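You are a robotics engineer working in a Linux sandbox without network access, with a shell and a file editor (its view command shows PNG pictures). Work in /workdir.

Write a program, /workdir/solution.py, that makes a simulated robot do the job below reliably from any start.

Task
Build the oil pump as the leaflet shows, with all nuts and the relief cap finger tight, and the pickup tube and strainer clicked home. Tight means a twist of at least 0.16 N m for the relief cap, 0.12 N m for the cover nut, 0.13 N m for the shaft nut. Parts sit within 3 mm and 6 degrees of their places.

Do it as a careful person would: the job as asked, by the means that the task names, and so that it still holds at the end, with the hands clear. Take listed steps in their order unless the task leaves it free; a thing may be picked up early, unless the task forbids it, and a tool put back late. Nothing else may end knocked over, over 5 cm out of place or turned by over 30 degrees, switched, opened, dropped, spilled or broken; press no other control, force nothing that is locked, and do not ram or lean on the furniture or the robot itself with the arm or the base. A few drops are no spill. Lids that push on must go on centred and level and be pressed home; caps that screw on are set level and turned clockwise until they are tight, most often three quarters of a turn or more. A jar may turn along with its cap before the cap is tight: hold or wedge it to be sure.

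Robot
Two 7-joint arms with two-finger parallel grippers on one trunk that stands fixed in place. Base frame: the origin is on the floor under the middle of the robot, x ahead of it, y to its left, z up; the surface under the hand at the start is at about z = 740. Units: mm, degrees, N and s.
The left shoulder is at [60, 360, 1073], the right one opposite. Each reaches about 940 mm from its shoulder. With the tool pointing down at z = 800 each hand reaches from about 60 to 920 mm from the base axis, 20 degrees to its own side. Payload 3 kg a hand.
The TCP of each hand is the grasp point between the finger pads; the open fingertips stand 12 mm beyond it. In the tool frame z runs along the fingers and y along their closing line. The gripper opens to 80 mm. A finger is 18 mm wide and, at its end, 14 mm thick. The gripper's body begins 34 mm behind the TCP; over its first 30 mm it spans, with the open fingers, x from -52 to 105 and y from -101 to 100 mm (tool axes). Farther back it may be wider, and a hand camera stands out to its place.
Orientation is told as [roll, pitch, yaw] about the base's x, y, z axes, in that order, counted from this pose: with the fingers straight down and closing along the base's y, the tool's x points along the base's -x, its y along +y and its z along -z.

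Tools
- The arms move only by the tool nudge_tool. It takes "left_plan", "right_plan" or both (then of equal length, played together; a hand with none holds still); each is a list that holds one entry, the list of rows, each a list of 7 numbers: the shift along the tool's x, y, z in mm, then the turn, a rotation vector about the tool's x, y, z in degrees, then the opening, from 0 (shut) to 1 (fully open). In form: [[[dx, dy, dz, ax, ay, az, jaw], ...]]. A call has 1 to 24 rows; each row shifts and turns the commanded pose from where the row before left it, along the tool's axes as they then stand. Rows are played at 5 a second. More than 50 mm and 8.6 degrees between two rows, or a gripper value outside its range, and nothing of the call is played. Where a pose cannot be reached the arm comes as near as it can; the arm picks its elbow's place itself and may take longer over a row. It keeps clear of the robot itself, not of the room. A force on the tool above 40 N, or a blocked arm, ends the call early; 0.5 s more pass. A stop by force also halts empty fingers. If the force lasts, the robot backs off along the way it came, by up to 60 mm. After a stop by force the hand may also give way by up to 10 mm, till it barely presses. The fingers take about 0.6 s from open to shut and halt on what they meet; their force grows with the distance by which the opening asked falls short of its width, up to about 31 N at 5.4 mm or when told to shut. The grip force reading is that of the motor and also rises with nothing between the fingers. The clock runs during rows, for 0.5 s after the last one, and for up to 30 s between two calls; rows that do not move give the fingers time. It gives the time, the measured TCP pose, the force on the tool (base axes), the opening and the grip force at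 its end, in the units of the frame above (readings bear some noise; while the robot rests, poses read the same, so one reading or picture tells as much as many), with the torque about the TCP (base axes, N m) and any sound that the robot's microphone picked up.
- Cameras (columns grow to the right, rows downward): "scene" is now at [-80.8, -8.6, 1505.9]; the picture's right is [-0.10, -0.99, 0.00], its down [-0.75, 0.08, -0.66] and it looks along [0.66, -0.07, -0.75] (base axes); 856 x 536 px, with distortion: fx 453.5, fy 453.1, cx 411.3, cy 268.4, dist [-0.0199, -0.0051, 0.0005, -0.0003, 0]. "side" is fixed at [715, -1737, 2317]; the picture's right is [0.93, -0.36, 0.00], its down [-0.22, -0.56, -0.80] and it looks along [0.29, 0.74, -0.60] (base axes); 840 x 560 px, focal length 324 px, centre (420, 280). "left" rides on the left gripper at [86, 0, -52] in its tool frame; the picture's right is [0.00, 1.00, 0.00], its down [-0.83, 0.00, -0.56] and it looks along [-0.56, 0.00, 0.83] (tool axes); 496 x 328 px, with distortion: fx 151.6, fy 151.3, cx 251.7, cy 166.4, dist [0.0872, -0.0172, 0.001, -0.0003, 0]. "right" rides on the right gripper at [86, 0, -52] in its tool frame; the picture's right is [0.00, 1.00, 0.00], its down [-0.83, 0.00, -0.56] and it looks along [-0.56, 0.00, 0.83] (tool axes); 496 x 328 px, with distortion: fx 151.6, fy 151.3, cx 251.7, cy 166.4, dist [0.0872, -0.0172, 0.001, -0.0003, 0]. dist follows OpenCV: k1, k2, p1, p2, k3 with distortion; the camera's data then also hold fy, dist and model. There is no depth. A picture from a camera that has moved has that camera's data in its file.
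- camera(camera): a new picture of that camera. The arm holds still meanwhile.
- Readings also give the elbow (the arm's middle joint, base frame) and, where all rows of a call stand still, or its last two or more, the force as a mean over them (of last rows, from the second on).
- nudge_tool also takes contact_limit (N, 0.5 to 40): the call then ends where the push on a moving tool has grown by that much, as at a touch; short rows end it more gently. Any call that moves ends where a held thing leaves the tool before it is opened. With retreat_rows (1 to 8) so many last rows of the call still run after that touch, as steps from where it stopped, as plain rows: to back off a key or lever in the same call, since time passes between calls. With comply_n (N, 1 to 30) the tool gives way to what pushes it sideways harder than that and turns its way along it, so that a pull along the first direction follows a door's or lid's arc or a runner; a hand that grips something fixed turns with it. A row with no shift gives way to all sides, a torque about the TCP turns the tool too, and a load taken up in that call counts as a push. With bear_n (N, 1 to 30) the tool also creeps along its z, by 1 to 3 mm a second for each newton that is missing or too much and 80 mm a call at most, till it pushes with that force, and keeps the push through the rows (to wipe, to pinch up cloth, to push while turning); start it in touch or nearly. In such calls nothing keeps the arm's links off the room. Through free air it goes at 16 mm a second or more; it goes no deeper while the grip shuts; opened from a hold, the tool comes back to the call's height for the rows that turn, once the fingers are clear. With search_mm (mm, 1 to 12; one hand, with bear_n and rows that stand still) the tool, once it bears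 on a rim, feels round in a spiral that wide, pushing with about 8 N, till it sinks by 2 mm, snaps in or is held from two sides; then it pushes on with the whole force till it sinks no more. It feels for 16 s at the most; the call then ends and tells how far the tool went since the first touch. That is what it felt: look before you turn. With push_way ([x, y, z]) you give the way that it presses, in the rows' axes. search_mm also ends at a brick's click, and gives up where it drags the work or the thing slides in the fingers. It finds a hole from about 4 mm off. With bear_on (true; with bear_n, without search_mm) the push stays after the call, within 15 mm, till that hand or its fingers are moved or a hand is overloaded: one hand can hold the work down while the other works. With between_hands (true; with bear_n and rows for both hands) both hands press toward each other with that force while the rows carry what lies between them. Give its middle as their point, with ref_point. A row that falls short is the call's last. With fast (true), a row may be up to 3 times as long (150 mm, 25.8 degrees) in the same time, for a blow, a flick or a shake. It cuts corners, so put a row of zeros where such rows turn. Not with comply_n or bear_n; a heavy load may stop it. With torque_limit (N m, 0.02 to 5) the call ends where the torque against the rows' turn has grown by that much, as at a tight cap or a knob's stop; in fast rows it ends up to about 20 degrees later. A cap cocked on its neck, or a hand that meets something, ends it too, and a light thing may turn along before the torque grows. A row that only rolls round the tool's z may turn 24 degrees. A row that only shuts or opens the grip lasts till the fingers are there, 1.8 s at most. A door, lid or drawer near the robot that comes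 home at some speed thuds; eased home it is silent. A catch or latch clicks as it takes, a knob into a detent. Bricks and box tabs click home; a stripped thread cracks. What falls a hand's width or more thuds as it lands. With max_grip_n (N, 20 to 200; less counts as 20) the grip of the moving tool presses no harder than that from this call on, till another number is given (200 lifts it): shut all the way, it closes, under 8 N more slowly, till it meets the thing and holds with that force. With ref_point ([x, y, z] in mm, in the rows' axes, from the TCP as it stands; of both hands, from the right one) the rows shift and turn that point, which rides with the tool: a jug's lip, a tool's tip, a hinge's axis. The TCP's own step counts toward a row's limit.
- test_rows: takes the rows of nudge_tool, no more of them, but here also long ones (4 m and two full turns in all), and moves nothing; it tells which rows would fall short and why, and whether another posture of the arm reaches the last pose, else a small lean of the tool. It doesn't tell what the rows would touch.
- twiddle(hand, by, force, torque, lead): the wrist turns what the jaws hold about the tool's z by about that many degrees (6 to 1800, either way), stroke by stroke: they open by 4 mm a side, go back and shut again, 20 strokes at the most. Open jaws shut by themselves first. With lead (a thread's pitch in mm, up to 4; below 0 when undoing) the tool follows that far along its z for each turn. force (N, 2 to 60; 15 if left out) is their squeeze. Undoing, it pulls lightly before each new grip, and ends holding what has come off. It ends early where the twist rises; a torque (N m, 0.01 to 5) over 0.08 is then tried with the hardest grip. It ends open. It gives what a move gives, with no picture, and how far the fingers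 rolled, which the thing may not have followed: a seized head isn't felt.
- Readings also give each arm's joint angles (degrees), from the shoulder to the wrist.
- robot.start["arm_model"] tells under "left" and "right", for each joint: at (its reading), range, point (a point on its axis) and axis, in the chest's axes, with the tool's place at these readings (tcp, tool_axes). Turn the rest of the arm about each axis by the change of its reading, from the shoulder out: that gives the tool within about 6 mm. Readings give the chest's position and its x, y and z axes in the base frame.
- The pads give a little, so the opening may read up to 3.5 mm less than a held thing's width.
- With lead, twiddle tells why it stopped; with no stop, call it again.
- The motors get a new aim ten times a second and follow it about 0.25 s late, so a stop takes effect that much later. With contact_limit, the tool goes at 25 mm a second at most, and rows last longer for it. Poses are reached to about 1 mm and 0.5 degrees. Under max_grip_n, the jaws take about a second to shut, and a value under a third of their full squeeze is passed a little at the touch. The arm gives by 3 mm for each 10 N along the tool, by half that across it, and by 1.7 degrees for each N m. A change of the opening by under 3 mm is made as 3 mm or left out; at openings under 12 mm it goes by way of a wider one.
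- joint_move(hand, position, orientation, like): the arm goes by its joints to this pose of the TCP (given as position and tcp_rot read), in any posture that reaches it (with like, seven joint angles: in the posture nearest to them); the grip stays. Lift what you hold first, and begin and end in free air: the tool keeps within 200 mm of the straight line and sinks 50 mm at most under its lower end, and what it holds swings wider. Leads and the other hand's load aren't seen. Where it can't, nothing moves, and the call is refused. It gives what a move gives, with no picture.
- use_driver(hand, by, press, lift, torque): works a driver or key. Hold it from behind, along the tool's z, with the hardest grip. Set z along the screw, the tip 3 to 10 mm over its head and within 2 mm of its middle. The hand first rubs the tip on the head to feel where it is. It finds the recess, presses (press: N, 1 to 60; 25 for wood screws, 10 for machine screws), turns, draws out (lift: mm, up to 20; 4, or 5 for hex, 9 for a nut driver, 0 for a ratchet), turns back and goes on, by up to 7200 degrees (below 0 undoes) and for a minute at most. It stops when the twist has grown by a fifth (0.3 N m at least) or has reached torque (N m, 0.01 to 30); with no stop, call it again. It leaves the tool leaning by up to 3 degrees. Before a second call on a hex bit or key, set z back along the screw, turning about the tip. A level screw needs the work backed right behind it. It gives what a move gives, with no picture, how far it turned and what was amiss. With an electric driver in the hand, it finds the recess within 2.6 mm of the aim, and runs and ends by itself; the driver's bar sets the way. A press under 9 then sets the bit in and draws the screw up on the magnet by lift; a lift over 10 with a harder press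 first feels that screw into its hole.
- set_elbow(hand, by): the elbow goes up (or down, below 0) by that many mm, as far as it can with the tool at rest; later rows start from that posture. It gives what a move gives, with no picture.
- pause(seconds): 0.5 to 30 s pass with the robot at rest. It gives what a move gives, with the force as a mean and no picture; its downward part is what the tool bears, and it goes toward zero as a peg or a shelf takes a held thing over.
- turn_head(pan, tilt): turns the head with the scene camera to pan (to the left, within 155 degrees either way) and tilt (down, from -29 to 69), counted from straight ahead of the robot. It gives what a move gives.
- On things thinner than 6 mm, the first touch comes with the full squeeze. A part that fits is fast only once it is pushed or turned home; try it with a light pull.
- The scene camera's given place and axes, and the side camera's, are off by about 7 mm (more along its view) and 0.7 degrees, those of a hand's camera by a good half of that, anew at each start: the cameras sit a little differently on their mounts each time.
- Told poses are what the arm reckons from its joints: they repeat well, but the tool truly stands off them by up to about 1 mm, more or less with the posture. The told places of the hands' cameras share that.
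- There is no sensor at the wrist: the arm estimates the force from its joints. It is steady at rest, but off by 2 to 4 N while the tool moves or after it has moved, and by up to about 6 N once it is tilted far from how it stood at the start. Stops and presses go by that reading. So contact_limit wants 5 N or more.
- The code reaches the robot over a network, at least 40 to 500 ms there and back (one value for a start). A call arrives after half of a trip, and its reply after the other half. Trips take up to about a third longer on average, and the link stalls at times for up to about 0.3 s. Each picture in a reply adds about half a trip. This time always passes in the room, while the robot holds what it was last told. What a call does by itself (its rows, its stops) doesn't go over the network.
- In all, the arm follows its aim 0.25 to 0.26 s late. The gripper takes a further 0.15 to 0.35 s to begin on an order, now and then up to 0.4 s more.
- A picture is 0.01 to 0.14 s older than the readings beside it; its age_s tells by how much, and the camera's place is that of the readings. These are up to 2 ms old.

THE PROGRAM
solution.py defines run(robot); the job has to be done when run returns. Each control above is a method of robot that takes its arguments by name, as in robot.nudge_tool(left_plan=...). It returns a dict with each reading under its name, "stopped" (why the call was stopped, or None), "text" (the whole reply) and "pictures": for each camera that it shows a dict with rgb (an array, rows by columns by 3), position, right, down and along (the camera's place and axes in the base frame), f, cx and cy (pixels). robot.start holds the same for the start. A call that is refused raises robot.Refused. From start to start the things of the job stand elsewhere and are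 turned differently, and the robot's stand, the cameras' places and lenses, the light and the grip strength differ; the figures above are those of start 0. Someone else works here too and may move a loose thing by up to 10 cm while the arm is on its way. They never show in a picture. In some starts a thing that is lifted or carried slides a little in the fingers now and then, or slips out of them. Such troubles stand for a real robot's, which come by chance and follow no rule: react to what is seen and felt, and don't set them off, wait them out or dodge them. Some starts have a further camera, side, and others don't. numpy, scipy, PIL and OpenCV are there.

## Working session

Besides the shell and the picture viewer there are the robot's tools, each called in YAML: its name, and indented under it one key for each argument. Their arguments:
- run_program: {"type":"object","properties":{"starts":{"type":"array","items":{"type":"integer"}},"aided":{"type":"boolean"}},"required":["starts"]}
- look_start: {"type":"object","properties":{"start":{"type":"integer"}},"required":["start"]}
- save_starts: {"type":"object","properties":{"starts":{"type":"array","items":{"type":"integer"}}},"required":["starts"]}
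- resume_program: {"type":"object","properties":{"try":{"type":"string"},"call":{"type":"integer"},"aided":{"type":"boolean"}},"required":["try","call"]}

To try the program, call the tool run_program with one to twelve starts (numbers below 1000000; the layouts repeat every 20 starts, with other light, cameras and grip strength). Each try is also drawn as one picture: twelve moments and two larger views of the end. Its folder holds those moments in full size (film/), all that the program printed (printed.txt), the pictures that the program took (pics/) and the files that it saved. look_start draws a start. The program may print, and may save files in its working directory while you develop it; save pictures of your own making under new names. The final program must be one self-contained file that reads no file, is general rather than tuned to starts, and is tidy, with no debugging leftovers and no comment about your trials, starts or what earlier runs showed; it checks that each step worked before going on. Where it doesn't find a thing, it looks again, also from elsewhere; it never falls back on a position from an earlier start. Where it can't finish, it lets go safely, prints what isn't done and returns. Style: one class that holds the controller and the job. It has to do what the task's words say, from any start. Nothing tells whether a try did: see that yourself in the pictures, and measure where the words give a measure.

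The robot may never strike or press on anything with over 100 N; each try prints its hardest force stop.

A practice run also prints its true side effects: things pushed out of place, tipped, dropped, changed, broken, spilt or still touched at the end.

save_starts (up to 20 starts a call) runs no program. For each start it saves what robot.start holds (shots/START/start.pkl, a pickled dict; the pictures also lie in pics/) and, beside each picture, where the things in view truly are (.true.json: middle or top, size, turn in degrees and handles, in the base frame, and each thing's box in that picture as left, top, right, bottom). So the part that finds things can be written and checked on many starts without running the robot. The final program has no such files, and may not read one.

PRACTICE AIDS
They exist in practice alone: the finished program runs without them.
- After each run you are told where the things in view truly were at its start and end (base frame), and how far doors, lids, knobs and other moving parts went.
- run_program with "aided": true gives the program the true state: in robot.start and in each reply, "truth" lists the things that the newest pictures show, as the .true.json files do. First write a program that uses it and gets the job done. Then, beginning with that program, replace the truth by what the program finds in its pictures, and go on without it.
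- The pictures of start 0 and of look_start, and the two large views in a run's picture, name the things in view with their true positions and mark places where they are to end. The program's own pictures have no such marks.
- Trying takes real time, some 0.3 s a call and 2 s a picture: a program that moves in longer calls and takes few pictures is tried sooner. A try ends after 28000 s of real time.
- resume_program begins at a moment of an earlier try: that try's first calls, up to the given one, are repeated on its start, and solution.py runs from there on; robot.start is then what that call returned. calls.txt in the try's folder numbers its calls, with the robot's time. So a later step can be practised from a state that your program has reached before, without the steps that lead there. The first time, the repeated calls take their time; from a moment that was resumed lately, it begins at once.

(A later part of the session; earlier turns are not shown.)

```bash
cd /workdir; for r in runs/03[467]_*; do awk -v r=${r: -3} '/^> FIT/{f=$3" "$4" "$5} /^> tighten/{f=f" T"} /stopped in row/ && !/as much as was asked|held thing left|it sank/{print r,f,substr($0,1,420)}' $r/log.txt; done | sed -E "s/ j\[[^]]*\]//; s/\[.stopped.*//" | head -40
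```

```text
214 shaft nut 15 T #654 t1383.1 nudge17 r [520.2, -46.9, 875.6] [-0.2, -19.2, 81.0] F[0.1, -2.1, 0.5] M0.09 w33.5 g0  stopped in row 3 (left hand): the force on the tool passed its limit at 40 N (the readings are from after the stop) 
215 shaft nut 15 T #638 t1406.5 nudge3 r [533.7, 78.1, 849.8] [0.0, -20.2, 107.3] F[-1.3, 2.9, -0.8] M-0.07 w18.4 g32  stopped in row 3 (left hand): the force on the tool passed its limit at 40 N (the readings are from after the stop) 
217 cover nut 10 T #375 t864.7 nudge3 r [482.0, 25.2, 807.2] [0.0, 0.1, 111.6] F[1.0, 3.5, -0.2] M0.11 w14.9 g43  stopped in row 1 (right hand): the force on the tool passed its limit at 40 N (the readings are from after the stop) 
217 shaft nut 15 T #663 t1569.1 nudge3 l [496.6, -60.0, 850.5] [0.2, -19.9, -81.4] F[-0.7, -1.4, 0.1] M0.06 w18.2 g43  stopped in row 3 (right hand): the force on the tool passed its limit at 40 N (the readings are from after the stop) 
218 shaft nut 15 T #739 t1604.2 nudge1 r [647.3, -194.2, 850.8] [0.1, -20.0, 84.0] F[-1.0, -0.4, 0.6] M-0.19 w30.7 g0  stopped in row 1 (left hand): the force on the tool passed its limit at 40 N (the readings are from after the stop) 
227 shaft nut 15 T #625 t1531.7 nudge2 r [491.3, -67.1, 850.2] [-0.1, -20.1, 99.7] F[0.9, -1.2, 1.0] M-0.08 w18.3 g25  stopped in row 2 (left hand): the force on the tool passed its limit at 40 N (the readings are from after the stop) 
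317 long gear 3 #155 t298.1 nudge1 l [495.4, -62.1, 867.6] [0.4, -0.1, -79.7] F[-0.5, 0.8, 1.5] M-0.11 w9.1 g31  stopped in row 1 (left hand): the force on the tool passed its limit at 40 N (the readings are from after the stop) 
331 shaft nut 15 T #719 t1597.0 nudge3 l [675.9, -76.5, 849.4] [0.1, -20.3, -80.1] F[-2.0, -0.6, 2.1] M0.13 w18.6 g32  stopped in row 2 (right hand): the force on the tool passed its limit at 40 N (the readings are from after the stop) 
319 shaft nut 15 T #712 t1573.3 nudge3 l [705.6, -121.1, 850.2] [-0.2, -20.2, -59.8] F[-1.9, -0.7, 0.1] M-0.01 w18.6 g28  stopped in row 1 (right hand): the force on the tool passed its limit at 40 N (the readings are from after the stop) 
415 cover nut 13 #535 t1390.2 nudge8 r [494.8, 4.4, 807.8] [0.2, -0.1, 57.5] F[-1.9, -2.4, 2.5] M0.09 w15.4 g34 {'torque_limit': 0.6} stopped in row 5 (right hand): the force on the tool passed its limit at 40 N (the readings are from after the stop) 
```

```bash
cd /workdir; dev/lg.sh 037_start415 528 548 150; echo; dev/lg.sh 034_start217 366 381 150; cat src/30_body.py | head -30; sed -n 1,62p src/50_room.py
```

```text
#528 t1364.1 n8 r [494.8,5.5,810.0] [0.0,-0.1,-2.2] F[-2.3,-2.3,4.6] M-0.05 w15.0 g34 {'torque_limit': 0.6}  
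#529 t1367.7 n8 r [494.4,5.7,808.9] [0.1,0.0,-2.4] F[-2.4,-0.3,2.0] M0.09 w15.4 g34 {'torque_limit': 0.6}  
#530 t1371.4 n8 r [494.2,5.8,808.5] [0.0,0.0,-2.7] F[-2.3,0.6,2.1] M0.1 w15.4 g34 {'torque_limit': 0.6}  
#531 t1375.2 n8 r [494.0,5.8,808.5] [0.0,-0.2,-2.5] F[-2.6,1.1,1.2] M0.07 w15.4 g35 {'torque_limit': 0.6}  
#532 t1379.0 n8 r [494.4,5.8,808.8] [0.2,0.0,-2.1] F[1.3,-0.5,1.7] M0.04 w15.0 g34 {'torque_limit': 0.6}  
#533 t1383.0 n8 r [494.6,5.8,808.8] [0.2,-0.3,-2.8] F[1.2,1.2,1.7] M0.04 w15.0 g34 {'torque_limit': 0.6}  
#534 t1387.2 n8 r [494.0,5.8,807.8] [0.0,-0.1,-2.3] F[-1.8,0.3,1.4] M0.05 w15.4 g34 {'torque_limit': 0.6}  
#535 t1390.2 n8 r [494.8,4.4,807.8] [0.2,-0.1,57.5] F[-1.9,-2.4,2.5] M0.09 w15.4 g34 {'torque_limit': 0.6} row5: the force on the tool passed its limi
#536 t1391.6 n1 r [494.8,4.4,807.8] [0.2,-0.2,57.5] F[-1.8,-2.3,2.1] M0.09 w26.4 g0   
> tighten
#537 t1393.0 n2 r [493.8,5.3,806.4] [0.2,-0.1,57.5] F[-4.1,-1.9,1.9] M0.11 w26.4 g0   
#538 t1395.0 n3 r [494.7,4.8,806.6] [0.0,-0.2,45.6] F[0.9,-5.6,2.7] M0.14 w15.4 g34   
#539 t1397.1 n2 r [494.6,5.1,806.5] [0.0,-0.2,33.6] F[-1.6,-1.0,-1.6] M0.09 w15.4 g34   
#540 t1398.5 n2 r [494.4,5.3,806.5] [0.0,-0.2,21.6] F[-1.5,-0.7,-2.7] M0.07 w15.4 g34   
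#541 t1400.0 n2 r [494.4,5.4,806.4] [0.0,-0.2,9.6] F[-2.7,-0.9,-2.8] M0.04 w15.4 g34   
#542 t1401.5 n2 r [494.4,5.7,806.4] [0.0,-0.2,-2.7] F[-3.7,-2.0,-3.5] M-0.03 w15.4 g35   
#543 t1403.8 n1 r [494.4,5.8,807.1] [0.0,-0.2,-2.6] F[-3.3,-3.1,1.0] M0.01 w26.4 g0   
#544 t1405.4 n3 r [494.0,5.5,807.1] [-0.4,-0.2,57.8] F[-3.1,-1.9,0.5] M0.07 w26.4 g0   
#545 t1407.4 n3 r [494.6,5.0,807.0] [-0.2,-0.1,45.3] F[-1.7,-3.9,1.1] M0.08 w15.4 g34   
#546 t1408.9 n2 r [494.4,5.2,807.0] [-0.2,-0.1,33.8] F[-0.8,-2.3,1.5] M0.01 w15.4 g34   
#547 t1410.3 n2 r [494.3,5.4,806.9] [-0.2,-0.1,21.7] F[-2.5,-3.5,0.7] M0.03 w15.4 g34   
#548 t1411.8 n2 r [494.4,5.6,806.9] [-0.2,-0.1,9.8] F[-4.4,-1.3,0.8] M-0.06 w15.4 g33   

#366 t853.2 n1 r [484.2,25.8,807.8] [0.1,0.1,51.3] F[0.2,1.5,0.2] M0.24 w26.1 g0   
#367 t854.6 n3 r [483.8,25.5,808.1] [-0.2,0.0,111.9] F[2.0,3.1,-1.5] M0.14 w26.1 g0   
#368 t856.2 n3 r [482.7,25.9,807.9] [0.0,0.1,99.5] F[-2.2,-2.2,0.7] M0.19 w14.9 g43   
#369 t857.4 n2 r [483.0,25.9,807.8] [0.0,0.1,87.5] F[-1.4,0.2,-0.4] M0.24 w14.9 g43   
#370 t858.6 n2 r [483.3,25.7,807.6] [0.0,0.1,75.4] F[-1.8,1.4,0.4] M0.16 w14.9 g43   
#371 t859.8 n2 r [483.6,25.6,807.5] [0.0,0.1,63.4] F[1.7,1.7,0.7] M0.21 w14.9 g42   
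#372 t860.9 n2 r [484.2,25.2,807.4] [0.0,0.2,51.6] F[-1.7,-0.6,1.6] M0.24 w14.9 g43   
#373 t862.1 n1 r [484.2,26.4,807.6] [0.0,0.1,51.6] F[0.2,1.6,1.6] M0.24 w26.1 g0   
#374 t863.5 n3 r [483.8,26.4,807.7] [-0.3,0.2,112.0] F[1.4,2.3,1.1] M0.12 w26.1 g0   
#375 t864.7 n3 r [482.0,25.2,807.2] [0.0,0.1,111.6] F[1.0,3.5,-0.2] M0.11 w14.9 g43  row1: the force on the tool passed its limit at 40 N (the reading
#376 t866.2 n4 r [482.7,25.4,807.1] [0.3,0.3,88.2] F[-1.4,-0.1,0.5] M0.63 w15.2 g43   
#377 t867.6 pause0 l [339.7,560.0,1000.2] [0.0,-0.1,0.1] F[-1.2,-0.5,-0.4] M-0.04 w17.2 g0 {'seconds': 0.5}  
#377 t867.6 pause0 r [482.7,25.5,807.1] [0.2,0.4,87.9] F[-2.4,-0.3,0.5] M0.61 w15.2 g43 {'seconds': 0.5}  
#378 t868.8 n1 r [484.3,26.1,808.2] [0.2,-0.1,87.3] F[0.3,1.7,0.5] M0.23 w26.1 g0   
#379 t870.6 n3 r [483.0,25.9,808.0] [0.0,0.1,75.8] F[-4.7,1.1,0.3] M0.67 w16.5 g43   
#380 t871.8 pause0 l [339.6,560.0,1000.2] [0.0,-0.1,0.1] F[-1.3,-0.5,-0.2] M-0.02 w17.2 g0 {'seconds': 0.5}  
#380 t871.8 pause0 r [483.0,25.9,808.0] [0.0,0.1,75.5] F[-4.8,1.1,-0.1] M0.49 w16.5 g43 {'seconds': 0.5}  
#381 t873.2 n1 r [484.1,25.5,807.7] [0.0,0.1,75.5] F[-1.7,1.5,0.3] M0.3 w26.4 g0   
> tight
> DONE cover nut
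> FIT cover nut 11

# --------------------------------------------------------------------------- the pump's body
# Its frame has the origin in the middle of the gasket and x toward the relief valve.

FACE = 780.3
DOWEL_HOLES = ((-54.0, 0.0), (54.0, -9.0))
STUDS = ((57.0, 39.0), (-57.0, -39.0), (-57.0, 39.0), (57.0, -39.0))
LONG_SHAFT, SHORT_SHAFT = (-17.5, 0.0), (17.5, 0.0)
RELIEF, PORT = (98.0, 0.0), (15.0, 33.0)
CAVITY = ((*LONG_SHAFT, 21.8), (*SHORT_SHAFT, 21.8), (6.0, 24.2, 10.0), (0.0, -21.4, 8.0))


def in_cavity(points, margin=0.0):
    return np.any([np.hypot(points[..., 0] - x, points[..., 1] - y) < r + margin for x, y, r in CAVITY], 0)


def gasket_outline():
    cavity = np.concatenate([hole(x, y, FACE, r, int(2 * r)) for x, y, r in CAVITY])
    rim = [row for row in cavity if sum(apart(row[0], c) < c[2] + 2.5 for c in CAVITY) == 1]
    return np.concatenate([rectangle(69.6, 51.4, FACE, 10), rim] + [hole(*h, FACE, 5.3, 10) for h in DOWEL_HOLES])


GASKET = gasket_outline()


def gasket_image(view):
    return (view.rgb[..., 1] - 0.7 * view.rgb[..., 0]) / view.bench_colour[1]


def gasket_pattern(points):

# --------------------------------------------------------------------------- room for the gripper
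# A pose of the tool is an array of x, y, z, yaw, pitch and roll. Its yaw follows the wrist beyond a half turn.

SIDE = {"left": 1, "right": -1}
UPPER_ARM, FOREARM = 327.0, 393.0
REST_ANGLES = [-18, -32, -18, 160, -12, 51, -25]
CAMERA = np.array([86.0, 0.0, -52.0])
HAND_PIECES = [block((-21, -101, -64), (21, 101, -34.5)), block((-33, -101, -110), (33, 101, -50)),
               block((-53, -17, -110), (-21, 17, -44)), block((21, -22, -85), (106, 22, -44)),
               drum(-270, -110, 58, corners=10)]
BODY_PIECES = ([slab(70, 52, 8, TABLE, FACE), drum(TABLE, FACE, 18, at=RELIEF), drum(FACE, 790.1, 12, at=RELIEF)]
               + [drum(FACE, 803, 5, at=place) for place in STUDS])


def pose_at(place, yaw, pitch=0.0, roll=0.0):
    return np.array([*place, yaw, pitch, roll], float)


def axes_of(pose):
    return tool_axes(*pose[3:])


def pose_with(place, axes, near=0.0):
    """The pose of a tool with these axes, with the yaw that is nearest to a given one."""
    rest = axes @ tool_axes(0)
    yaw, roll = np.degrees(np.arctan2([rest[1, 0], rest[2, 1]], [rest[0, 0], rest[2, 2]]))
    return pose_at(place, near + wrap(yaw - near), -np.degrees(np.arcsin(np.clip(rest[2, 0], -1, 1))), roll)


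def shifted(pose, shift):
    return pose + [*shift, 0, 0, 0]


def lifted(pose, z):
    return pose_at(at_height(pose, z), *pose[3:])


def yawed(pose, angle):
    return pose + [0, 0, 0, angle, 0, 0]


def steps_along(poses, length, turn):
    """The poses, with so many more between them that no step is longer or turns further than this."""
    path = [poses[0]]
    for a, b in zip(poses, poses[1:]):
        count = max(np.linalg.norm((b - a)[:3]) / length, np.linalg.norm((b - a)[3:]) / turn)
        path += list(np.linspace(a, b, int(np.ceil(count - 1e-9)) + 1)[1:])
    return path


def nearest_between(a, b, pose):
    """The pose on the line from a to b whose place is nearest to that of a third one."""
    way = (b - a)[:3]
    return a + (b - a) * ((pose - a)[:3] @ way) / (way @ way + 1e-9)


def row_between(a, b, opening):
    return [*axes_of(a).T @ (b - a)[:3], *turn_between(axes_of(a), axes_of(b)), opening / 80]


def shoulder(hand):
```

```bash
cd /workdir; cat > solution.py <<'E'
def run(robot):
    s=robot.start
    print({k:s[k] for k in ('clock','right_position','right_tcp_rot','right_contact_force','right_grip_width','stopped') if k in s}, [l for l in s['text'].split('\n') if 'stops' in l or 'heard' in l])
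    for c in ('right','scene'):
        o=robot.camera(camera=c)
        print([(t['name'][:5],t['centre'][2]) for t in o.get('truth',[]) if 'dowel' in t['name']])
E
```

```text
(no output)
```

resume_program:
  try: "runs/038_start420"
  call: 545
  aided: true

```text
start 420: the program ran to its end; ended at 1192 s after 2 calls; force stops 0; side effects: none; picture: runs/039_start420/film.png
truly, at the start (base frame, mm): oil pump body middle [644.0, -20.0, 772.0], turned -3.0 degrees; dowel middle [624.0, 322.0, 765.0], turned -90.0 degrees; dowel middle [624.0, 272.0, 765.0], turned -90.0 degrees; long-shaft gear middle [680.0, 83.0, 790.0], turned 29.0 degrees; short-shaft gear middle [807.0, 189.0, 773.0], turned 51.0 degrees; relief plunger middle [594.0, 75.0, 753.0], turned -53.0 degrees; relief spring middle [533.0, 302.0, 758.0], turned 26.0 degrees; pump cover middle [629.0, -358.0, 752.0], turned 2.0 degrees; flanged bush middle [534.0, 242.0, 752.0], turned -78.0 degrees; flanged bush middle [495.0, 15.0, 752.0], turned 108.0 degrees; drive gear middle [705.0, -209.0, 750.0], turned -137.0 degrees; relief cap middle [545.0, 399.0, 755.0], turned -17.0 degrees; cover nut middle [500.0, -319.0, 745.0], turned 27.0 degrees; cover nut middle [427.0, -238.0, 745.0], turned 17.0 degrees; cover nut middle [579.0, -154.0, 745.0], turned 108.0 degrees; cover nut middle [730.0, -409.0, 745.0], turned -167.0 degrees
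truly, at the end (base frame, mm): oil pump body middle [643.0, -20.0, 772.0], turned -3.0 degrees; dowel middle [675.0, -31.0, 799.0], turned -75.0 degrees; dowel middle [567.0, -17.0, 782.0], turned -78.0 degrees; long-shaft gear middle [603.0, -18.0, 795.0], turned 15.0 degrees; short-shaft gear middle [639.0, -20.0, 778.0], turned 67.0 degrees; relief plunger middle [717.0, -24.0, 757.0], turned -6.0 degrees; relief spring middle [718.0, -24.0, 788.0], turned 34.0 degrees; pump cover middle [621.0, -20.0, 792.0], turned -3.0 degrees; flanged bush middle [603.0, -18.0, 799.0], turned -106.0 degrees; flanged bush middle [639.0, -20.0, 799.0], turned 54.0 degrees; drive gear middle [705.0, -209.0, 750.0], turned -137.0 degrees; relief cap middle [717.0, -24.0, 796.0], turned -13.0 degrees; cover nut middle [565.0, 23.0, 796.0], turned 34.0 degrees; cover nut middle [679.0, 17.0, 796.0], turned 26.0 degrees; cover nut middle [562.0, -55.0, 796.0], turned 115.0 degrees; cover nut middle [675.0, -61.0, 797.0], turned 52.0 degrees
{'clock': 1191.5, 'right_position': [674.7, -60.8, 807.2], 'right_tcp_rot': [0.1, -0.2, 82.4], 'right_contact_force': [-1.6, -0.1, -0.2], 'right_grip_width': 26.1, 'stopped': None} []
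[('dowel', 799.0), ('dowel', 782.0)]
[('dowel', 799.0), ('dowel', 782.0)]
```

resume_program:
  try: "runs/038_start420"
  call: 529
  aided: true

```text
start 420: the program ran to its end; ended at 1139 s after 2 calls; force stops 0; side effects: lube nut3 is still touched; picture: runs/040_start420/film.png
truly, at the start (base frame, mm): oil pump body middle [644.0, -20.0, 772.0], turned -3.0 degrees; dowel middle [624.0, 322.0, 765.0], turned -90.0 degrees; dowel middle [624.0, 272.0, 765.0], turned -90.0 degrees; long-shaft gear middle [680.0, 83.0, 790.0], turned 29.0 degrees; short-shaft gear middle [807.0, 189.0, 773.0], turned 51.0 degrees; relief plunger middle [594.0, 75.0, 753.0], turned -53.0 degrees; relief spring middle [533.0, 302.0, 758.0], turned 26.0 degrees; pump cover middle [629.0, -358.0, 752.0], turned 2.0 degrees; flanged bush middle [534.0, 242.0, 752.0], turned -78.0 degrees; flanged bush middle [495.0, 15.0, 752.0], turned 108.0 degrees; drive gear middle [705.0, -209.0, 750.0], turned -137.0 degrees; relief cap middle [545.0, 399.0, 755.0], turned -17.0 degrees; cover nut middle [500.0, -319.0, 745.0], turned 27.0 degrees; cover nut middle [427.0, -238.0, 745.0], turned 17.0 degrees; cover nut middle [579.0, -154.0, 745.0], turned 108.0 degrees; cover nut middle [730.0, -409.0, 745.0], turned -167.0 degrees
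truly, at the end (base frame, mm): oil pump body middle [643.0, -20.0, 772.0], turned -3.0 degrees; dowel middle [675.0, -31.0, 799.0], turned -76.0 degrees; dowel middle [567.0, -17.0, 782.0], turned -78.0 degrees; long-shaft gear middle [603.0, -18.0, 795.0], turned 15.0 degrees; short-shaft gear middle [639.0, -20.0, 778.0], turned 67.0 degrees; relief plunger middle [717.0, -24.0, 757.0], turned -6.0 degrees; relief spring middle [718.0, -24.0, 788.0], turned 34.0 degrees; pump cover middle [621.0, -20.0, 792.0], turned -3.0 degrees; flanged bush middle [603.0, -18.0, 799.0], turned -106.0 degrees; flanged bush middle [639.0, -20.0, 799.0], turned 54.0 degrees; drive gear middle [705.0, -209.0, 750.0], turned -137.0 degrees; relief cap middle [717.0, -24.0, 796.0], turned -13.0 degrees; cover nut middle [565.0, 23.0, 796.0], turned 34.0 degrees; cover nut middle [679.0, 17.0, 796.0], turned 26.0 degrees; cover nut middle [562.0, -55.0, 796.0], turned 115.0 degrees; cover nut middle [675.0, -61.0, 800.0], turned -128.0 degrees
{'clock': 1138.8, 'right_position': [675.4, -60.5, 810.7], 'right_tcp_rot': [-0.1, -0.1, 82.3], 'right_contact_force': [-1.7, 4.0, 0.6], 'right_grip_width': 15.4, 'stopped': None} []
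[('dowel', 799.0), ('dowel', 782.0)]
[('dowel', 799.0), ('dowel', 782.0)]
```

```bash
cd /workdir && cat mk.sh && wc -l src/*.py && cp /tmp/solution_038.py solution.py && cat src/60_plan.py
```

```text
#!/bin/bash
cd /workdir; cat src/[1-8]*.py "$@" > solution.py; python -c "import solution"
   68 src/10_geom.py
  173 src/20_pic.py
   64 src/30_body.py
  379 src/40_parts.py
  129 src/45_close.py
  184 src/50_room.py
  223 src/60_plan.py
  191 src/70_control.py
  127 src/75_find.py
  409 src/80_job.py
 1947 total

# --------------------------------------------------------------------------- where the parts go

def seat(name, place, foot, entry, top=None, period=10, sweeps=(0,), keyed=0.0, drop=0.0, thread=0.0, twist=0.0,
         clicks=False):
    """A part's place in the body's frame.

    foot, entry, top: the heights of its foot when it is home, where the fit begins and over all that it must pass.
    period: the turn between two ways to put it in. sweeps: the clockwise turns for which the hand wants room.
    keyed: the height of its foot at which it goes further only if it is turned the right way.
    drop: how far it sinks by itself. thread: how far it is screwed down, to a twist (N m).
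    """
    pieces = [piece + [*place, foot] for piece in KINDS[name].shape]
    return Record(name=name, place=place, foot=foot, entry=entry, top=top or entry, period=period, sweeps=sweeps,
                  keyed=keyed, drop=drop, thread=thread, twist=twist, clicks=clicks, pieces=pieces)


PITCH = 1.5
BULKY = ("cover", "tube", "strainer")  # in the hand, these hide the pump from its camera
SCREWED = {"period": 5, "sweeps": (240, 180, 120, 60)}
SEATS = [
    *(seat("dowel", place, 754, FACE) for place in DOWEL_HOLES),
    seat("short gear", SHORT_SHAFT, 745, 772.3, FACE),
    seat("long gear", LONG_SHAFT, 745, 772.3, FACE, sweeps=(50,), keyed=769),
    seat("plunger", RELIEF, 744, 790.1, drop=30),
    seat("spring", RELIEF, 770, 790.1),
    seat("relief cap", RELIEF, 781, 790.1, 806, thread=6.0, twist=0.16, **SCREWED),
    seat("cover", (0, 0), 780.5, 803, 845, period=360, drop=8),
    seat("bush", LONG_SHAFT, 786, 830, 845),
    seat("bush", SHORT_SHAFT, 786, 811),
    *(seat("cover nut", place, 790.4, 803, thread=8.6, twist=0.12, **SCREWED) for place in STUDS),
    seat("drive gear", LONG_SHAFT, 812, 845, sweeps=(200,), keyed=830),
    seat("shaft nut", LONG_SHAFT, 831.6, 845, thread=9.4, twist=0.13, **SCREWED),
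    seat("tube", PORT, 791, 808, 822, clicks=True),
    seat("strainer", PORT, 863, 873, clicks=True),
]


def top_of(part):
    return np.vstack(pieces_of(part))[:, 2].max()


def grip(lean, pose, opening, rough=False):
    """A way to take a part; lean is its cost. A rough one is good for nothing but to move the part elsewhere."""
    return Record(lean=lean, pick=pose, opening=opening, rough=rough)


def grips(part):
    """The proper ways to take a part, each with a cost for its lean or for missing a nut's flats."""
    yaws = turns_to(part.yaw + part.kind.across, part.kind.flats)
    if part.tilt % 180:
        leans = itertools.product(range(-30, 56, 5), (0, -12, 12, -24, 24))
        ways = [((pitch / 40) ** 2 + abs(roll) / 4, pose) for pitch, roll in leans for yaw in turns_to(part.yaw, 180)
                for pose in [grip_pose(part, yaw, pitch, roll)] if bite(in_hand(part, pose)) > 2.5]
    elif part.tilt:
        ways = [((pitch / 40) ** 2, grip_pose(part, yaw, pitch)) for pitch in range(-29, 56, 6) for yaw in yaws]
    else:
        skews = (0, 15, 30, 45) if part.kind.flats == 60 else (0,)
        leans = itertools.product((0, -8, 8, -16, 16, -26, 26), (0, -5, 5), skews)
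        ways = [(0.3 * abs(pitch) + 1.5 * abs(roll) + 9 * (skew > 0), grip_pose(part, yaw + skew, pitch, roll))
                for pitch, roll, skew in leans for yaw in yaws]
    return [grip(lean, pose, part.kind.opening) for lean, pose in ways]


def rough_grips(part, spare):
    """Ways to get some hold of a part from any side, with the fingers open by so much more than they must be."""
    points, ways = skin(pieces_of(part), 2.5), []
    for skew, pitch, off in itertools.product(range(-180, 180, 15), (0, -13, 13, -26, 26, -40, 40), (0, -6, 6)):
        axes = tool_axes(part.yaw + skew, pitch)
        centre = points.mean(0) + off * heading(part.yaw + skew)
        own = (points - centre) @ about_z(part.yaw + skew)
        across = own[np.abs(own[:, 0]) < 11 + abs(pitch) / 3, 1]
        opening = np.ptp(across) + spare
        place = centre + axes[:, 1] * (across.max() + across.min()) / 2
        place[2] = max(part.floor + 1.5 + np.abs(axes[2]) @ [9, 0, 12], top_of(part) - 27)
        place[:2] += axes[:2, 2] / axes[2, 2] * np.clip(place[2] - centre[2], 0, 12)
        cost = 10 + abs(pitch) / 10 + abs(off) / 3 + 2 * abs(np.sin(np.radians(2 * skew)))
        if opening < 80:
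            ways += [grip(cost, pose_at(place, yaw, pitch), opening, True) for yaw in turns_to(part.yaw + skew, 360)]
    return ways


def usable(hands, ways, solids):
    """Those of these ways to take a part for which one of the hands has the reach and the room."""
    return [way for way in ways if any(crowding(gripper_points(way.opening), way.pick, solids[hand]) < np.inf
                                       for hand in hands if strain(hand, way.pick) < np.inf)]


def awkwardness(part, solids):
    """How hard it is for either hand to take a part; infinite where neither can. solids gives each hand's obstacles."""
    least = np.inf
    for way, hand in itertools.product(sorted(grips(part), key=lambda way: way.lean), HANDS):
        if way.lean + 0.5 < least and strain(hand, way.pick) < np.inf:
            least = min(least, way.lean + crowding(gripper_points(way.opening), way.pick, solids[hand]))
    return least


def in_hand(part, pose):
    """A part in the frame of a tool that has taken it at a pose; the pads set it along and midway between them."""
    own = axes_of(pose).T @ part.axes
    up = own[:, 2] * [1, 0, 1] / np.linalg.norm(own[::2, 2])
    ahead = np.cross(np.cross(up, UP) if part.tilt else own[:, 1], up)
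    ahead /= np.linalg.norm(ahead)
    axes = np.column_stack([ahead, np.cross(up, ahead), up])
    hold = axes_of(pose).T @ (part.foot + part.axes @ part.kind.hold - pose[:3]) * [1, 0, 1]
    return Record(**{**vars(part), "foot": hold - axes @ part.kind.hold, "axes": axes},
                  width=part.kind.width, release=part.kind.release)


def taken(part, way):
    """A part in the frame of the tool that has taken it; in a rough grip it is as it lay."""
    if not way.rough:
        return in_hand(part, way.pick)
    own = {"foot": (part.foot - way.pick[:3]) @ axes_of(way.pick), "axes": axes_of(way.pick).T @ part.axes}
    return Record(**{**vars(part), **own}, width=9.0, release=way.opening)


def bite(held):
    """How far the pads reach past the axis of a part that they have taken as it lay."""
    return np.abs(held.axes[:, 0]) @ [9, 0, 12] - held.axes[:, 0] @ held.foot


def put_pose(held, goal):
    """The tool's pose that brings a held part to a goal."""
    axes = goal.axes @ held.axes.T
    return pose_with(goal.foot - axes @ held.foot, axes)


def swivel(pose, pivot, yaw):
    """A pose turned to another yaw about the upright through a pivot."""
    return pose_at(pivot + about_z(yaw - pose[3]) @ (pose[:3] - pivot), yaw, *pose[4:])


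def put_near(held, goal, yaw):
    """The tool's pose, of about this yaw, that brings a held part to a goal."""
    put = put_pose(held, goal)
    return swivel(put, middle_of(goal), yaw + wrap(put[3] - yaw, goal.period))


def goal_for(part, period=10, sweeps=(0,), lean=58.5, gap=1.5):
    """Where a part is to be put, but for whole periods of turn, with the tool's most lean and least gap there."""
    return Record(**vars(part), period=period, sweeps=sweeps, most_lean=lean, least_gap=gap)


def righting(part):
    """The tilt at which a fallen part is let go, so that it settles one stage nearer to how it is fitted from."""
    if part.tilt == 180:
        return 108
    if part.name == "tube":
        return part.kind.lies[0]
    if part.tilt == 0 or "gear" in part.name:
        return 0
    return round(bearing([part.kind.height / 2, part.kind.shape[0][0, 0]]) / 2)


def goals_at(name, spot, tilt):
    """The ways in which a part can be put on a spot of the bench at a tilt."""
    if tilt == 0 and name != "cover":
        return [goal_for(make_part(name, spot))]
    return [goal_for(make_part(name, spot, yaw, tilt), 360) for yaw in (180, 135, 225, 90, 270, 0)]


def best_put(hand, held, goal, solids, known):
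    """The cost, the pose and the sweep of the best way to bring a held part to a goal; known caches the crowding."""
    first, best = put_pose(held, goal), (np.inf, None, 0)
    if np.abs(first[4:]).max() > goal.most_lean:
        return best
    points = np.vstack([gripper_points(held.release), finger_points(held.width)])
    poses, costs = [swivel(first, middle_of(goal), yaw) for yaw in turns_to(first[3], goal.period)], []
    for pose in poses:
        cost, key = strain(hand, pose), tuple(np.rint(pose))
        if cost < np.inf and key not in known:
            known[key] = crowding(points, pose, solids, goal.least_gap)
        costs.append(cost + known.get(key, 0.0) + (abs(pose[4]) / 40) ** 2)
    for sweep in goal.sweeps:
        count = sweep // goal.period
        for last in range(count, len(poses)):
            cost = max(costs[last - count:last + 1]) + 120 / (sweep or np.inf)
            best = min(best, (cost, poses[last], sweep), key=lambda way: way[0])
    return best


def plan_move(hands, part, ways, goal, solids):
    """The best of these ways to take a part and bring it to a goal, or None. solids gives each hand's obstacles."""
    picks = [(way.lean + strain(hand, way.pick), hand, way) for way in ways for hand in hands]
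    own, best, known = [solid(piece, -3) for piece in pieces_of(part)], Record(cost=np.inf), {}
    for cost, hand, way in sorted(picks, key=lambda pick: pick[0]):
        if cost >= best.cost:
            break
        cost += crowding(gripper_points(way.opening), way.pick, solids[hand])
        if cost < best.cost and crowding(HAND_SKIN, way.pick, own) < np.inf:
            more, put, sweep = best_put(hand, taken(part, way), goal, solids[hand], known)
            cost += more + (0 if put is None else abs(put[3] - way.pick[3]) / 600)
            if cost < best.cost:
                best = Record(**vars(way), cost=cost, part=part, hand=hand, put=put, sweep=sweep, goal=goal)
    return best if best.cost < np.inf else None


def leads_on(goal, home, solids):
    """Whether a part that is put at a goal on the bench can be taken further from there."""
    if goal.tilt not in (0, *goal.kind.lies):
        return True
    if righting(goal) < goal.tilt:
        steps = goals_at(goal.name, middle_of(goal), righting(goal))
        return any(plan_move(HANDS, goal, grips(goal), step, solids) for step in steps)
    onward = plan_move(HANDS, goal, grips(goal), home, solids)
    return onward is not None and onward.lean <= 2


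def bracing(holder, shaft, yaw, solids):
    """How one hand's shut fingertips, from this yaw, keep the drive gear from turning while the other turns the nut.

    The hands lean apart, so that their wrists have room. Gives the cost and the poses at which both begin.
    """
    turner, axes = HANDS[holder == "left"], tool_axes(yaw, -58)
    brace = pose_at(at_height(shaft, 822) - 33 * heading(yaw) - 12 * axes[:, 2], yaw, -58)
    start = pose_at(at_height(shaft, 850), wrap(yaw + 180) + 30, -20)
    cost = strain(holder, brace)
    cost += sum(crowding(HAND_SKIN, shifted(brace, -back * axes[:, 2]), solids) for back in (0, 25))
    solids = solids + [hull(piece @ axes.T + brace[:3]) for piece in HAND_PIECES + finger_pieces(0)]
    cost += max(strain(turner, pose) + crowding(gripper_points(33), pose, solids)
                for pose in (yawed(start, -turn) for turn in (0, 30, 60)))
    return Record(cost=cost + abs(abs(yaw) - 90) / 10, holder=holder, turner=turner, brace=brace, start=start)
```

```bash
cd /workdir && cat src/80_job.py | sed -n 1,330p
```

```text
    # ----------------------------------------------------------------------- taking and setting down

    def seat_goal(self, seat):
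        """Where a part is held when it is home, or when it is let go to sink home by itself."""
        part = make_part(seat.name, placed(self.body, [*seat.place, 0]), self.body[2], 0, seat.foot + seat.drop)
        lean = 1 if seat.thread else 58.5 if seat.name == "tube" else 27
        return goal_for(part, seat.period, seat.sweeps, lean, -1.5 if seat.thread else 1.5)

    def free_spots(self, part, near):
        """Places on the bench with room all round for a part: first those that are near, easy to reach and untried."""
        cells = survey_grid(TABLE)[::15, ::15][ndimage.binary_erosion(self.bench, iterations=45)[::15, ::15]]
        things = [self.pump_pieces()] + [pieces_of(other) for other in self.loose if other is not part]
        size = max(part.kind.radius, part.kind.height / 2 * (part.tilt > 0))
        cells = [cell for cell in cells if not any(covers(thing, cell, size + 45) for thing in things)]
        tried = [middle_of(other) for other in self.rested if other.name == part.name]
        costs = [apart(cell, near) / 300 + sum(min(strain(hand, pose_at(cell + 30 * UP, 0)), 2) for hand in HANDS)
                 + sum(covers(thing, cell, size + 80) for thing in things) / 2
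                 + sum(apart(cell, place) < 70 for place in tried) for cell in cells]
        spots_found = []
        for index in np.argsort(costs):
            if all(apart(cells[index], other) > 70 for other in spots_found):
                spots_found.append(cells[index])
        return spots_found[:8]

    def stopovers(self, part, near, rough=False):
        """Goals on the bench for a part: first those that right it, then those that only give it more room."""
        tilts = [righting(part)] + [tilt for tilt in part.kind.lies if max(righting(part), 45) < tilt <= part.tilt]
        for tilt, spot in itertools.product([part.tilt] if rough else tilts, self.free_spots(part, near)):
            yield from goals_at(part.name, spot, tilt)

    def room(self, but, turn=0):
        return {hand: self.obstacles(hand, but, turn) for hand in HANDS}

    def next_move(self, part, hands=HANDS):
        """The plan that takes a part to its seat or to a better place on the bench.

        It goes to the bench if it is not its turn, if it has fallen over or may lie propped on something, or to spare
        a leaning grip. If it cannot be taken properly, or has been missed twice, a rough grip moves it to open ground.
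        """
        misses = sum(apart(place, middle_of(part)) < 30 for place in self.misses)
        turn, ways = self.turn_of(part), grips(part) if misses < 2 else []
        solids, later, home = self.room([part]), self.room([part], turn), self.seat_goal(SEATS[turn])
        propped = any(covers(pieces_of(other), along_axis(part, height), 10) for other in self.loose
                      if other is not part for height in (0, part.kind.height))
        ready = turn == self.fitted and (part.tilt == 0 or (part.name == "tube" and not propped))
        plan = plan_move(hands, part, ways, home, solids) if ready else None
        if plan and plan.lean <= 2:
            return Record(**vars(plan), direct=True)
        for rough in (False,) if plan else (False, True):
            ways = usable(hands, rough_grips(part, 8 + 4 * misses) if rough else ways, solids)
            for goal in self.stopovers(part, middle_of(part), rough) if ways else ():
                relay = plan_move(hands, part, ways, goal, solids)
                if relay and (plan is None or relay.lean < plan.lean) and (rough or leads_on(goal, home, later)):
                    return Record(**vars(relay), direct=False)
        return plan and Record(**vars(plan), direct=True)

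    def best_move(self, parts):
        """The plan for the one of these parts that is easiest to move on, or None."""
        plans = filter(None, map(self.next_move, parts))
        return min(plans, key=lambda plan: (not plan.direct, plan.cost), default=None)

    def gets_hemmed_in(self, part):
        """Whether the growing pump will make a part harder to take by the time of its turn."""
        return (apart(middle_of(part), self.body) < 220 and awkwardness(part, self.room([part], self.turn_of(part)))
                > awkwardness(part, self.room([part])) + 2)

    def frees(self, other, part):
        """Whether a part can be taken once another one beside it is gone."""
        return apart(middle_of(part), middle_of(other)) < 160 and awkwardness(part, self.room([part, other])) < np.inf

    def choose(self, seat):
        """The next move on the way to filling a seat.

        Parts that the growing pump would hem in are moved aside first, and so are those that block the wanted one.
        """
        if self.lost_at is not None or not any(part.name == seat.name for part in self.loose):
            self.search()
        due = [part for part in self.loose if part.name == seat.name]
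        later = [part for part in self.loose if self.fitted < self.turn_of(part) < len(SEATS)]
        blocking = (other for other in later if any(self.frees(other, part) for part in due))
        plan = self.best_move(filter(self.gets_hemmed_in, later)) or self.best_move(due) or self.best_move(blocking)
        if plan is None:
            self.snags, self.misses = [], []
            for part in due:
                self.lose(part)
            raise Mishap("there is no way to take it" if due else "it was not found")
        return plan

    def fetch(self, seat):
        """Takes up the part for a seat, by way of the bench if need be, and returns the plan for putting it in."""
        for _ in range(7):
            plan = self.choose(seat)
            if plan.direct and seat.name in BULKY:
                self.locate_body(plan.hand, plan.put[3])
            for sure in (False, True):
                plan = self.next_move(self.inspect(plan.hand, plan.part, plan.pick[3]), [plan.hand])
                if plan is None or self.hover(plan) or sure:
                    break
            if plan:
                self.grasp(plan)
                if plan.direct:
                    return plan
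                self.set_down(plan.hand, plan.goal, plan.put[3])
        raise Mishap("there is no way to take it")

    def hover(self, plan):
        """Takes the open hand over a part and tells whether the part is still there."""
        part = plan.part
        self.travel(plan.hand, shifted(plan.pick, (top_of(part) + 29 - plan.pick[2]) * UP), plan.opening)
        found = match_part([self.look(plan.hand)], part, 12)
        return found.score > 0.3 and apart(found.foot, part.foot) < 3

    def grasp(self, plan):
        """Takes hold of a part. Where the fingers meet something, they are kept away from there in the next try."""
        hand, part, pick = plan.hand, plan.part, plan.pick
        self.misses.append(middle_of(part))
        if self.move(hand, pick, step=5, contact_limit=8) and self.pose(hand)[2] > pick[2] + 2:
            tips = [piece @ axes_of(pick).T + pick[:3] for piece in finger_pieces(plan.opening + 10)[:2]]
            self.snags += [solid(tip, -4) for tip in tips]
            self.lose(part)
            raise Mishap("the fingers met something on their way down")
        self.set_jaws(hand, 0)
        held = taken(part, plan) if plan.rough else in_hand(part, pose_at(self.pose(hand)[:3], *pick[3:]))
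        leeway = 80 if plan.rough else 8 if part.tilt or plan.lean > 2 else 2.5
        if not -2.5 < self.reading(hand, "grip_width") - held.width < leeway:
            self.set_jaws(hand, plan.opening)
            self.lose(part)
            raise Mishap("the fingers did not close on it")
        self.forget(part)
        self.held[hand], self.snags, self.misses, self.sought = held, [], [], False

    def release(self, hand, opening):
        self.held[hand] = None
        if self.opening[hand] == 0:
            self.set_jaws(hand, opening)

    def set_down(self, hand, goal, yaw):
        """Stands or lays the part in a hand on the bench."""
        put = put_near(self.held[hand], goal, yaw)
        self.travel(hand, shifted(put, 22 * UP))
        self.lower(hand, put[2] - 4)
        axes = axes_of(put) @ self.held[hand].axes
        self.loose.append(make_part(goal.name, middle_of(goal), bearing(axes[:, 0] + axes[:, 2]), goal.tilt))
        self.rested.append(self.loose[-1])
        self.release(hand, self.held[hand].release)
        self.shift(hand, 45 * UP, step=12)
        if goal.tilt not in (0, *goal.kind.lies):
            self.lose(self.loose[-1])

    def recover(self, hand):
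        """Frees a hand after a mishap; what it holds goes back on the bench."""
        if not self.held[hand] and self.opening[hand] == 0 and self.reading(hand, "grip_width") > 5:
            self.set_jaws(hand, min(self.reading(hand, "grip_width") + 11, 80))
        if self.pose(hand)[2] < 900:
            self.shift(hand, 45 * UP, step=8)
        if self.held[hand]:
            self.begun, solids = None, self.obstacles(hand)
            for goal in self.stopovers(self.held[hand], self.pose(hand)):
                put = best_put(hand, self.held[hand], goal, solids, {})[1]
                if put is not None:
                    self.set_down(hand, goal, put[3])
                    return
            raise Mishap("there is no room to set it down")

    # ----------------------------------------------------------------------- fitting

    def feel_for_hole(self, hand):
        """Lets the part in a hand feel round for its hole; tells whether it sank or is held from two sides."""
        start = self.pose(hand)
        self.play(hand, [(self.aim[hand], 0)] * 3, bear_n=10, search_mm=3.5, push_way=(-axes_of(start)[2]).tolist())
        self.aim[hand] = self.pose(hand)
        return self.pose(hand)[2] < start[2] - 1.5 or apart(self.pose(hand), start) < 1.2

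    def wind_down(self, hand, put, sweep):
        """Turns a gear to and fro under a light push till it sinks into mesh, or over the flats of its shaft."""
        touch, pivot = self.aim[hand], self.aim[hand][:3] + axes_of(self.aim[hand]) @ self.held[hand].foot
        steps = np.linspace(0, sweep, sweep // 25 + 1)
        for turn in steps[1:] if put[3] - touch[3] < sweep / 2 else steps[-2::-1]:
            self.move(hand, shifted(swivel(touch, pivot, put[3] - turn), -3.5 * UP), turn=4)
            if self.pose(hand)[2] < touch[2] - 2.2:
                return
        self.move(hand, lifted(self.aim[hand], self.pose(hand)[2] + 2))

    def insert(self, hand, seat, put, sweep):
        """Lowers the part in a hand into its place, as far as it goes without force."""
        end, in_hole = put[2] + seat.thread, False
        self.move(hand, shifted(put, (seat.entry + 4 - seat.foot - seat.drop) * UP), step=4, contact_limit=7)
        for attempt in range(6):
            self.lower(hand, end - 2.5 * (not seat.drop))
            left = self.pose(hand)[2] - end
            if left < (1.5 if seat.thread else 3.5) or (in_hole and left < (9 if seat.clicks else 7)):
                return
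            if seat.keyed and attempt % 3 < 2 and left < seat.keyed - seat.foot + 6:
                self.wind_down(hand, put, sweep)
            else:
                in_hole = self.feel_for_hole(hand)
            if self.reading(hand, "grip_width") < self.held[hand].width - 4:
                raise Mishap("it has turned in the fingers")
        raise Mishap("it did not go in")

    def feel_top(self, hand, seat):
        """Sets the fingertips on a part that the hand has let go, and returns how far above its seat it stands."""
        sort, start = KINDS[seat.name], self.aim[hand]
        place = placed(self.body, [*seat.place, seat.foot + sort.crown + 12.3])
        opening, solids = (sort.width - 8) * (sort.width > 20), self.obstacles(hand)
        points = gripper_points(opening)
        poses = [pose_at(place, start[3] + turn, pitch) for pitch in (0, start[4]) for turn in (0, 30, -30, 60, -60)]
        touch = min(poses, key=lambda pose: strain(hand, pose) + crowding(points, pose, solids)
                    + np.abs(pose - start)[3] / 20 + abs(pose[4]) / 4)
        touch[2] += 9 * np.sin(np.radians(abs(touch[4])))
        above = shifted(touch, 12 * UP)
        self.play(hand, [(lifted(start, above[2]), self.opening[hand]), (above, self.opening[hand])])
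        self.set_jaws(hand, opening)
        self.lower(hand, touch[2] - 5)
        return self.pose(hand)[2] - touch[2]

    def press_home(self, hand, most):
        """Pushes down, by no more than most, till something clicks or the push is a firm one, and eases off."""
        start = self.pose(hand)[2]
        for _ in range(int(most / 2) + 6):
            if ("snap" in self.sounds or self.pose(hand)[2] < start - most or self.shift(hand, -2 * UP)
                    or self.reading(hand, "contact_force")[2] > 31):
                break
        self.move(hand, lifted(self.aim[hand], self.pose(hand)[2]))

    def push_home(self, hand, seat):
        """Lets go of a part in its place and makes sure that it is home."""
        if seat.clicks:
            self.press_home(hand, 9)
            if "snap" not in self.sounds and self.pose(hand)[2] > self.begun.put[2] + 3:
                raise Mishap("it did not click home")
        self.release(hand, KINDS[seat.name].release)
        if seat.drop > KINDS[seat.name].height:
            return
        proud = self.feel_top(hand, seat)
        if proud > 1.5 or (seat.clicks and "snap" not in self.sounds):
            before = self.pose(hand)[2]
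            self.press_home(hand, proud + 3)
            proud -= before - self.pose(hand)[2]
        self.begun.proud = proud
        self.shift(hand, 15 * UP, step=8)
        if abs(proud) > 3 or (seat.clicks and "snap" not in self.sounds):
            raise Mishap(f"it stands {proud:.0f} mm off its seat")

    def take_again(self, seat):
        """Grips the part anew that was left in its place before it was home."""
        plan, sort = self.begun, KINDS[seat.name]
        self.locate_body(plan.hand, plan.put[3])
        plan.put = put_near(plan.held, self.seat_goal(seat), plan.put[3])
        grip = shifted(plan.put, max(plan.proud, 0) * UP)
        self.travel(plan.hand, lifted(grip, max(grip[2], seat.foot + sort.height) + 30), sort.release)
        self.move(plan.hand, grip, step=4, contact_limit=7)
        self.set_jaws(plan.hand, 0)
        if self.reading(plan.hand, "grip_width") < sort.width - 3:
            self.begun, self.lost_at = None, grip[:3] if self.lost_at is None else self.lost_at
            raise Mishap("it is not in its place")
        self.lost_at = None

    def fit(self, seat):
        """Brings a part to its seat, or goes on with one that was left there, and makes sure that it is home."""
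        fresh = self.begun is None
        if fresh:
            plan = self.fetch(seat)
            if seat.name not in BULKY:
                self.locate_body(plan.hand, plan.put[3])
            plan.held, plan.proud, self.sounds = self.held[plan.hand], 0.0, ""
            plan.put = put_near(plan.held, self.seat_goal(seat), plan.put[3])
            self.travel(plan.hand, shifted(plan.put, (seat.top + 12 - seat.foot - seat.drop) * UP))
            self.begun = plan
        else:
            plan = self.begun
            self.take_again(seat)
        if fresh or not seat.thread:
            self.held[plan.hand] = plan.held
            self.insert(plan.hand, seat, plan.put, plan.sweep)
        if seat.thread:
            self.screw(plan.hand, seat, plan.put, plan.sweep, fresh)
        else:
            self.push_home(plan.hand, seat)
        self.begun = None

    # ----------------------------------------------------------------------- screwing

    def run_down(self, hand, seat, put, sweep, next_yaw):
        """Starts a nut on its thread and spins it to a little short of its seat, with its flats set for the next yaw.

        The strokes give way to the side force, so that the hand finds the thread's axis, which is returned.
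        """
        def turned_on(pose, angle):
            return shifted(yawed(pose, -angle), -PITCH * angle / 360 * UP)

        total, jaw = (seat.thread / PITCH - 0.15) * 360, KINDS[seat.name].release
        total -= (total - put[3] + next_yaw) % 60
        axis = self.pose(hand)[:3] + axes_of(put) @ self.held[hand].foot
        pressed = pose_at(self.aim[hand][:3] - 3 * UP, put[3])
        self.move(hand, pressed, turned_on(pressed, sweep), turn=12)
        self.held[hand] = None
        for done in np.arange(sweep, total - 1, sweep):
            axis = axis + 0.07 * np.clip(self.reading(hand, "contact_force"), -10, 10)
            start = pose_at(at_height(axis, put[2] + seat.thread - PITCH * done / 360 + 1), put[3])
            end = turned_on(start, min(sweep, total - done))
            self.play(hand, [(self.aim[hand], jaw), (start, jaw), (start, 0), (end, 0)], 1, 24, torque_limit=0.6)
            self.trim(hand, 0.3 * UP)
            if self.reading(hand, "grip_width") < KINDS[seat.name].width - 3:
                raise Mishap("it has come off its thread")
        return axis

    def tighten(self, hand, seat, start, sweep, strokes, bracing=None):
        """Turns a nut in short steps from a start pose on, till it is tight.

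        It is tight once it has held its twist with some to spare, thrice or till its corners force the fingers apart.
        The twist is the fall of the wrist's moment as the fingers open.
        """
        sort, narrowest, firm = KINDS[seat.name], np.inf, 0
        for _ in range(strokes):
            self.move(hand, start, opening=sort.release, **({} if start[4] else {"step": 1, "turn": 24}))
            self.trim(hand, 0.7 * UP)
            slack, twists = self.reading(hand, "moment")[2], []
            for turn in range(12, sweep + 1, 12):
                if bracing:
                    self.brace(bracing)
                shut = [(yawed(start, 12 - turn), 0)] * (self.opening[hand] > 0)
                self.play(hand, shut + [(yawed(start, -turn), 0)])
                wider = self.reading(hand, "grip_width") - sort.width
                if wider < -3:
                    raise Mishap("it has come off its thread")
                narrowest = min(narrowest, wider)
                forced = narrowest < 0.8 and narrowest + 0.45 < wider < sort.width / 6
                twists.append(0.0)
                if firm or forced or self.reading(hand, "moment")[2] - slack > seat.twist:
```

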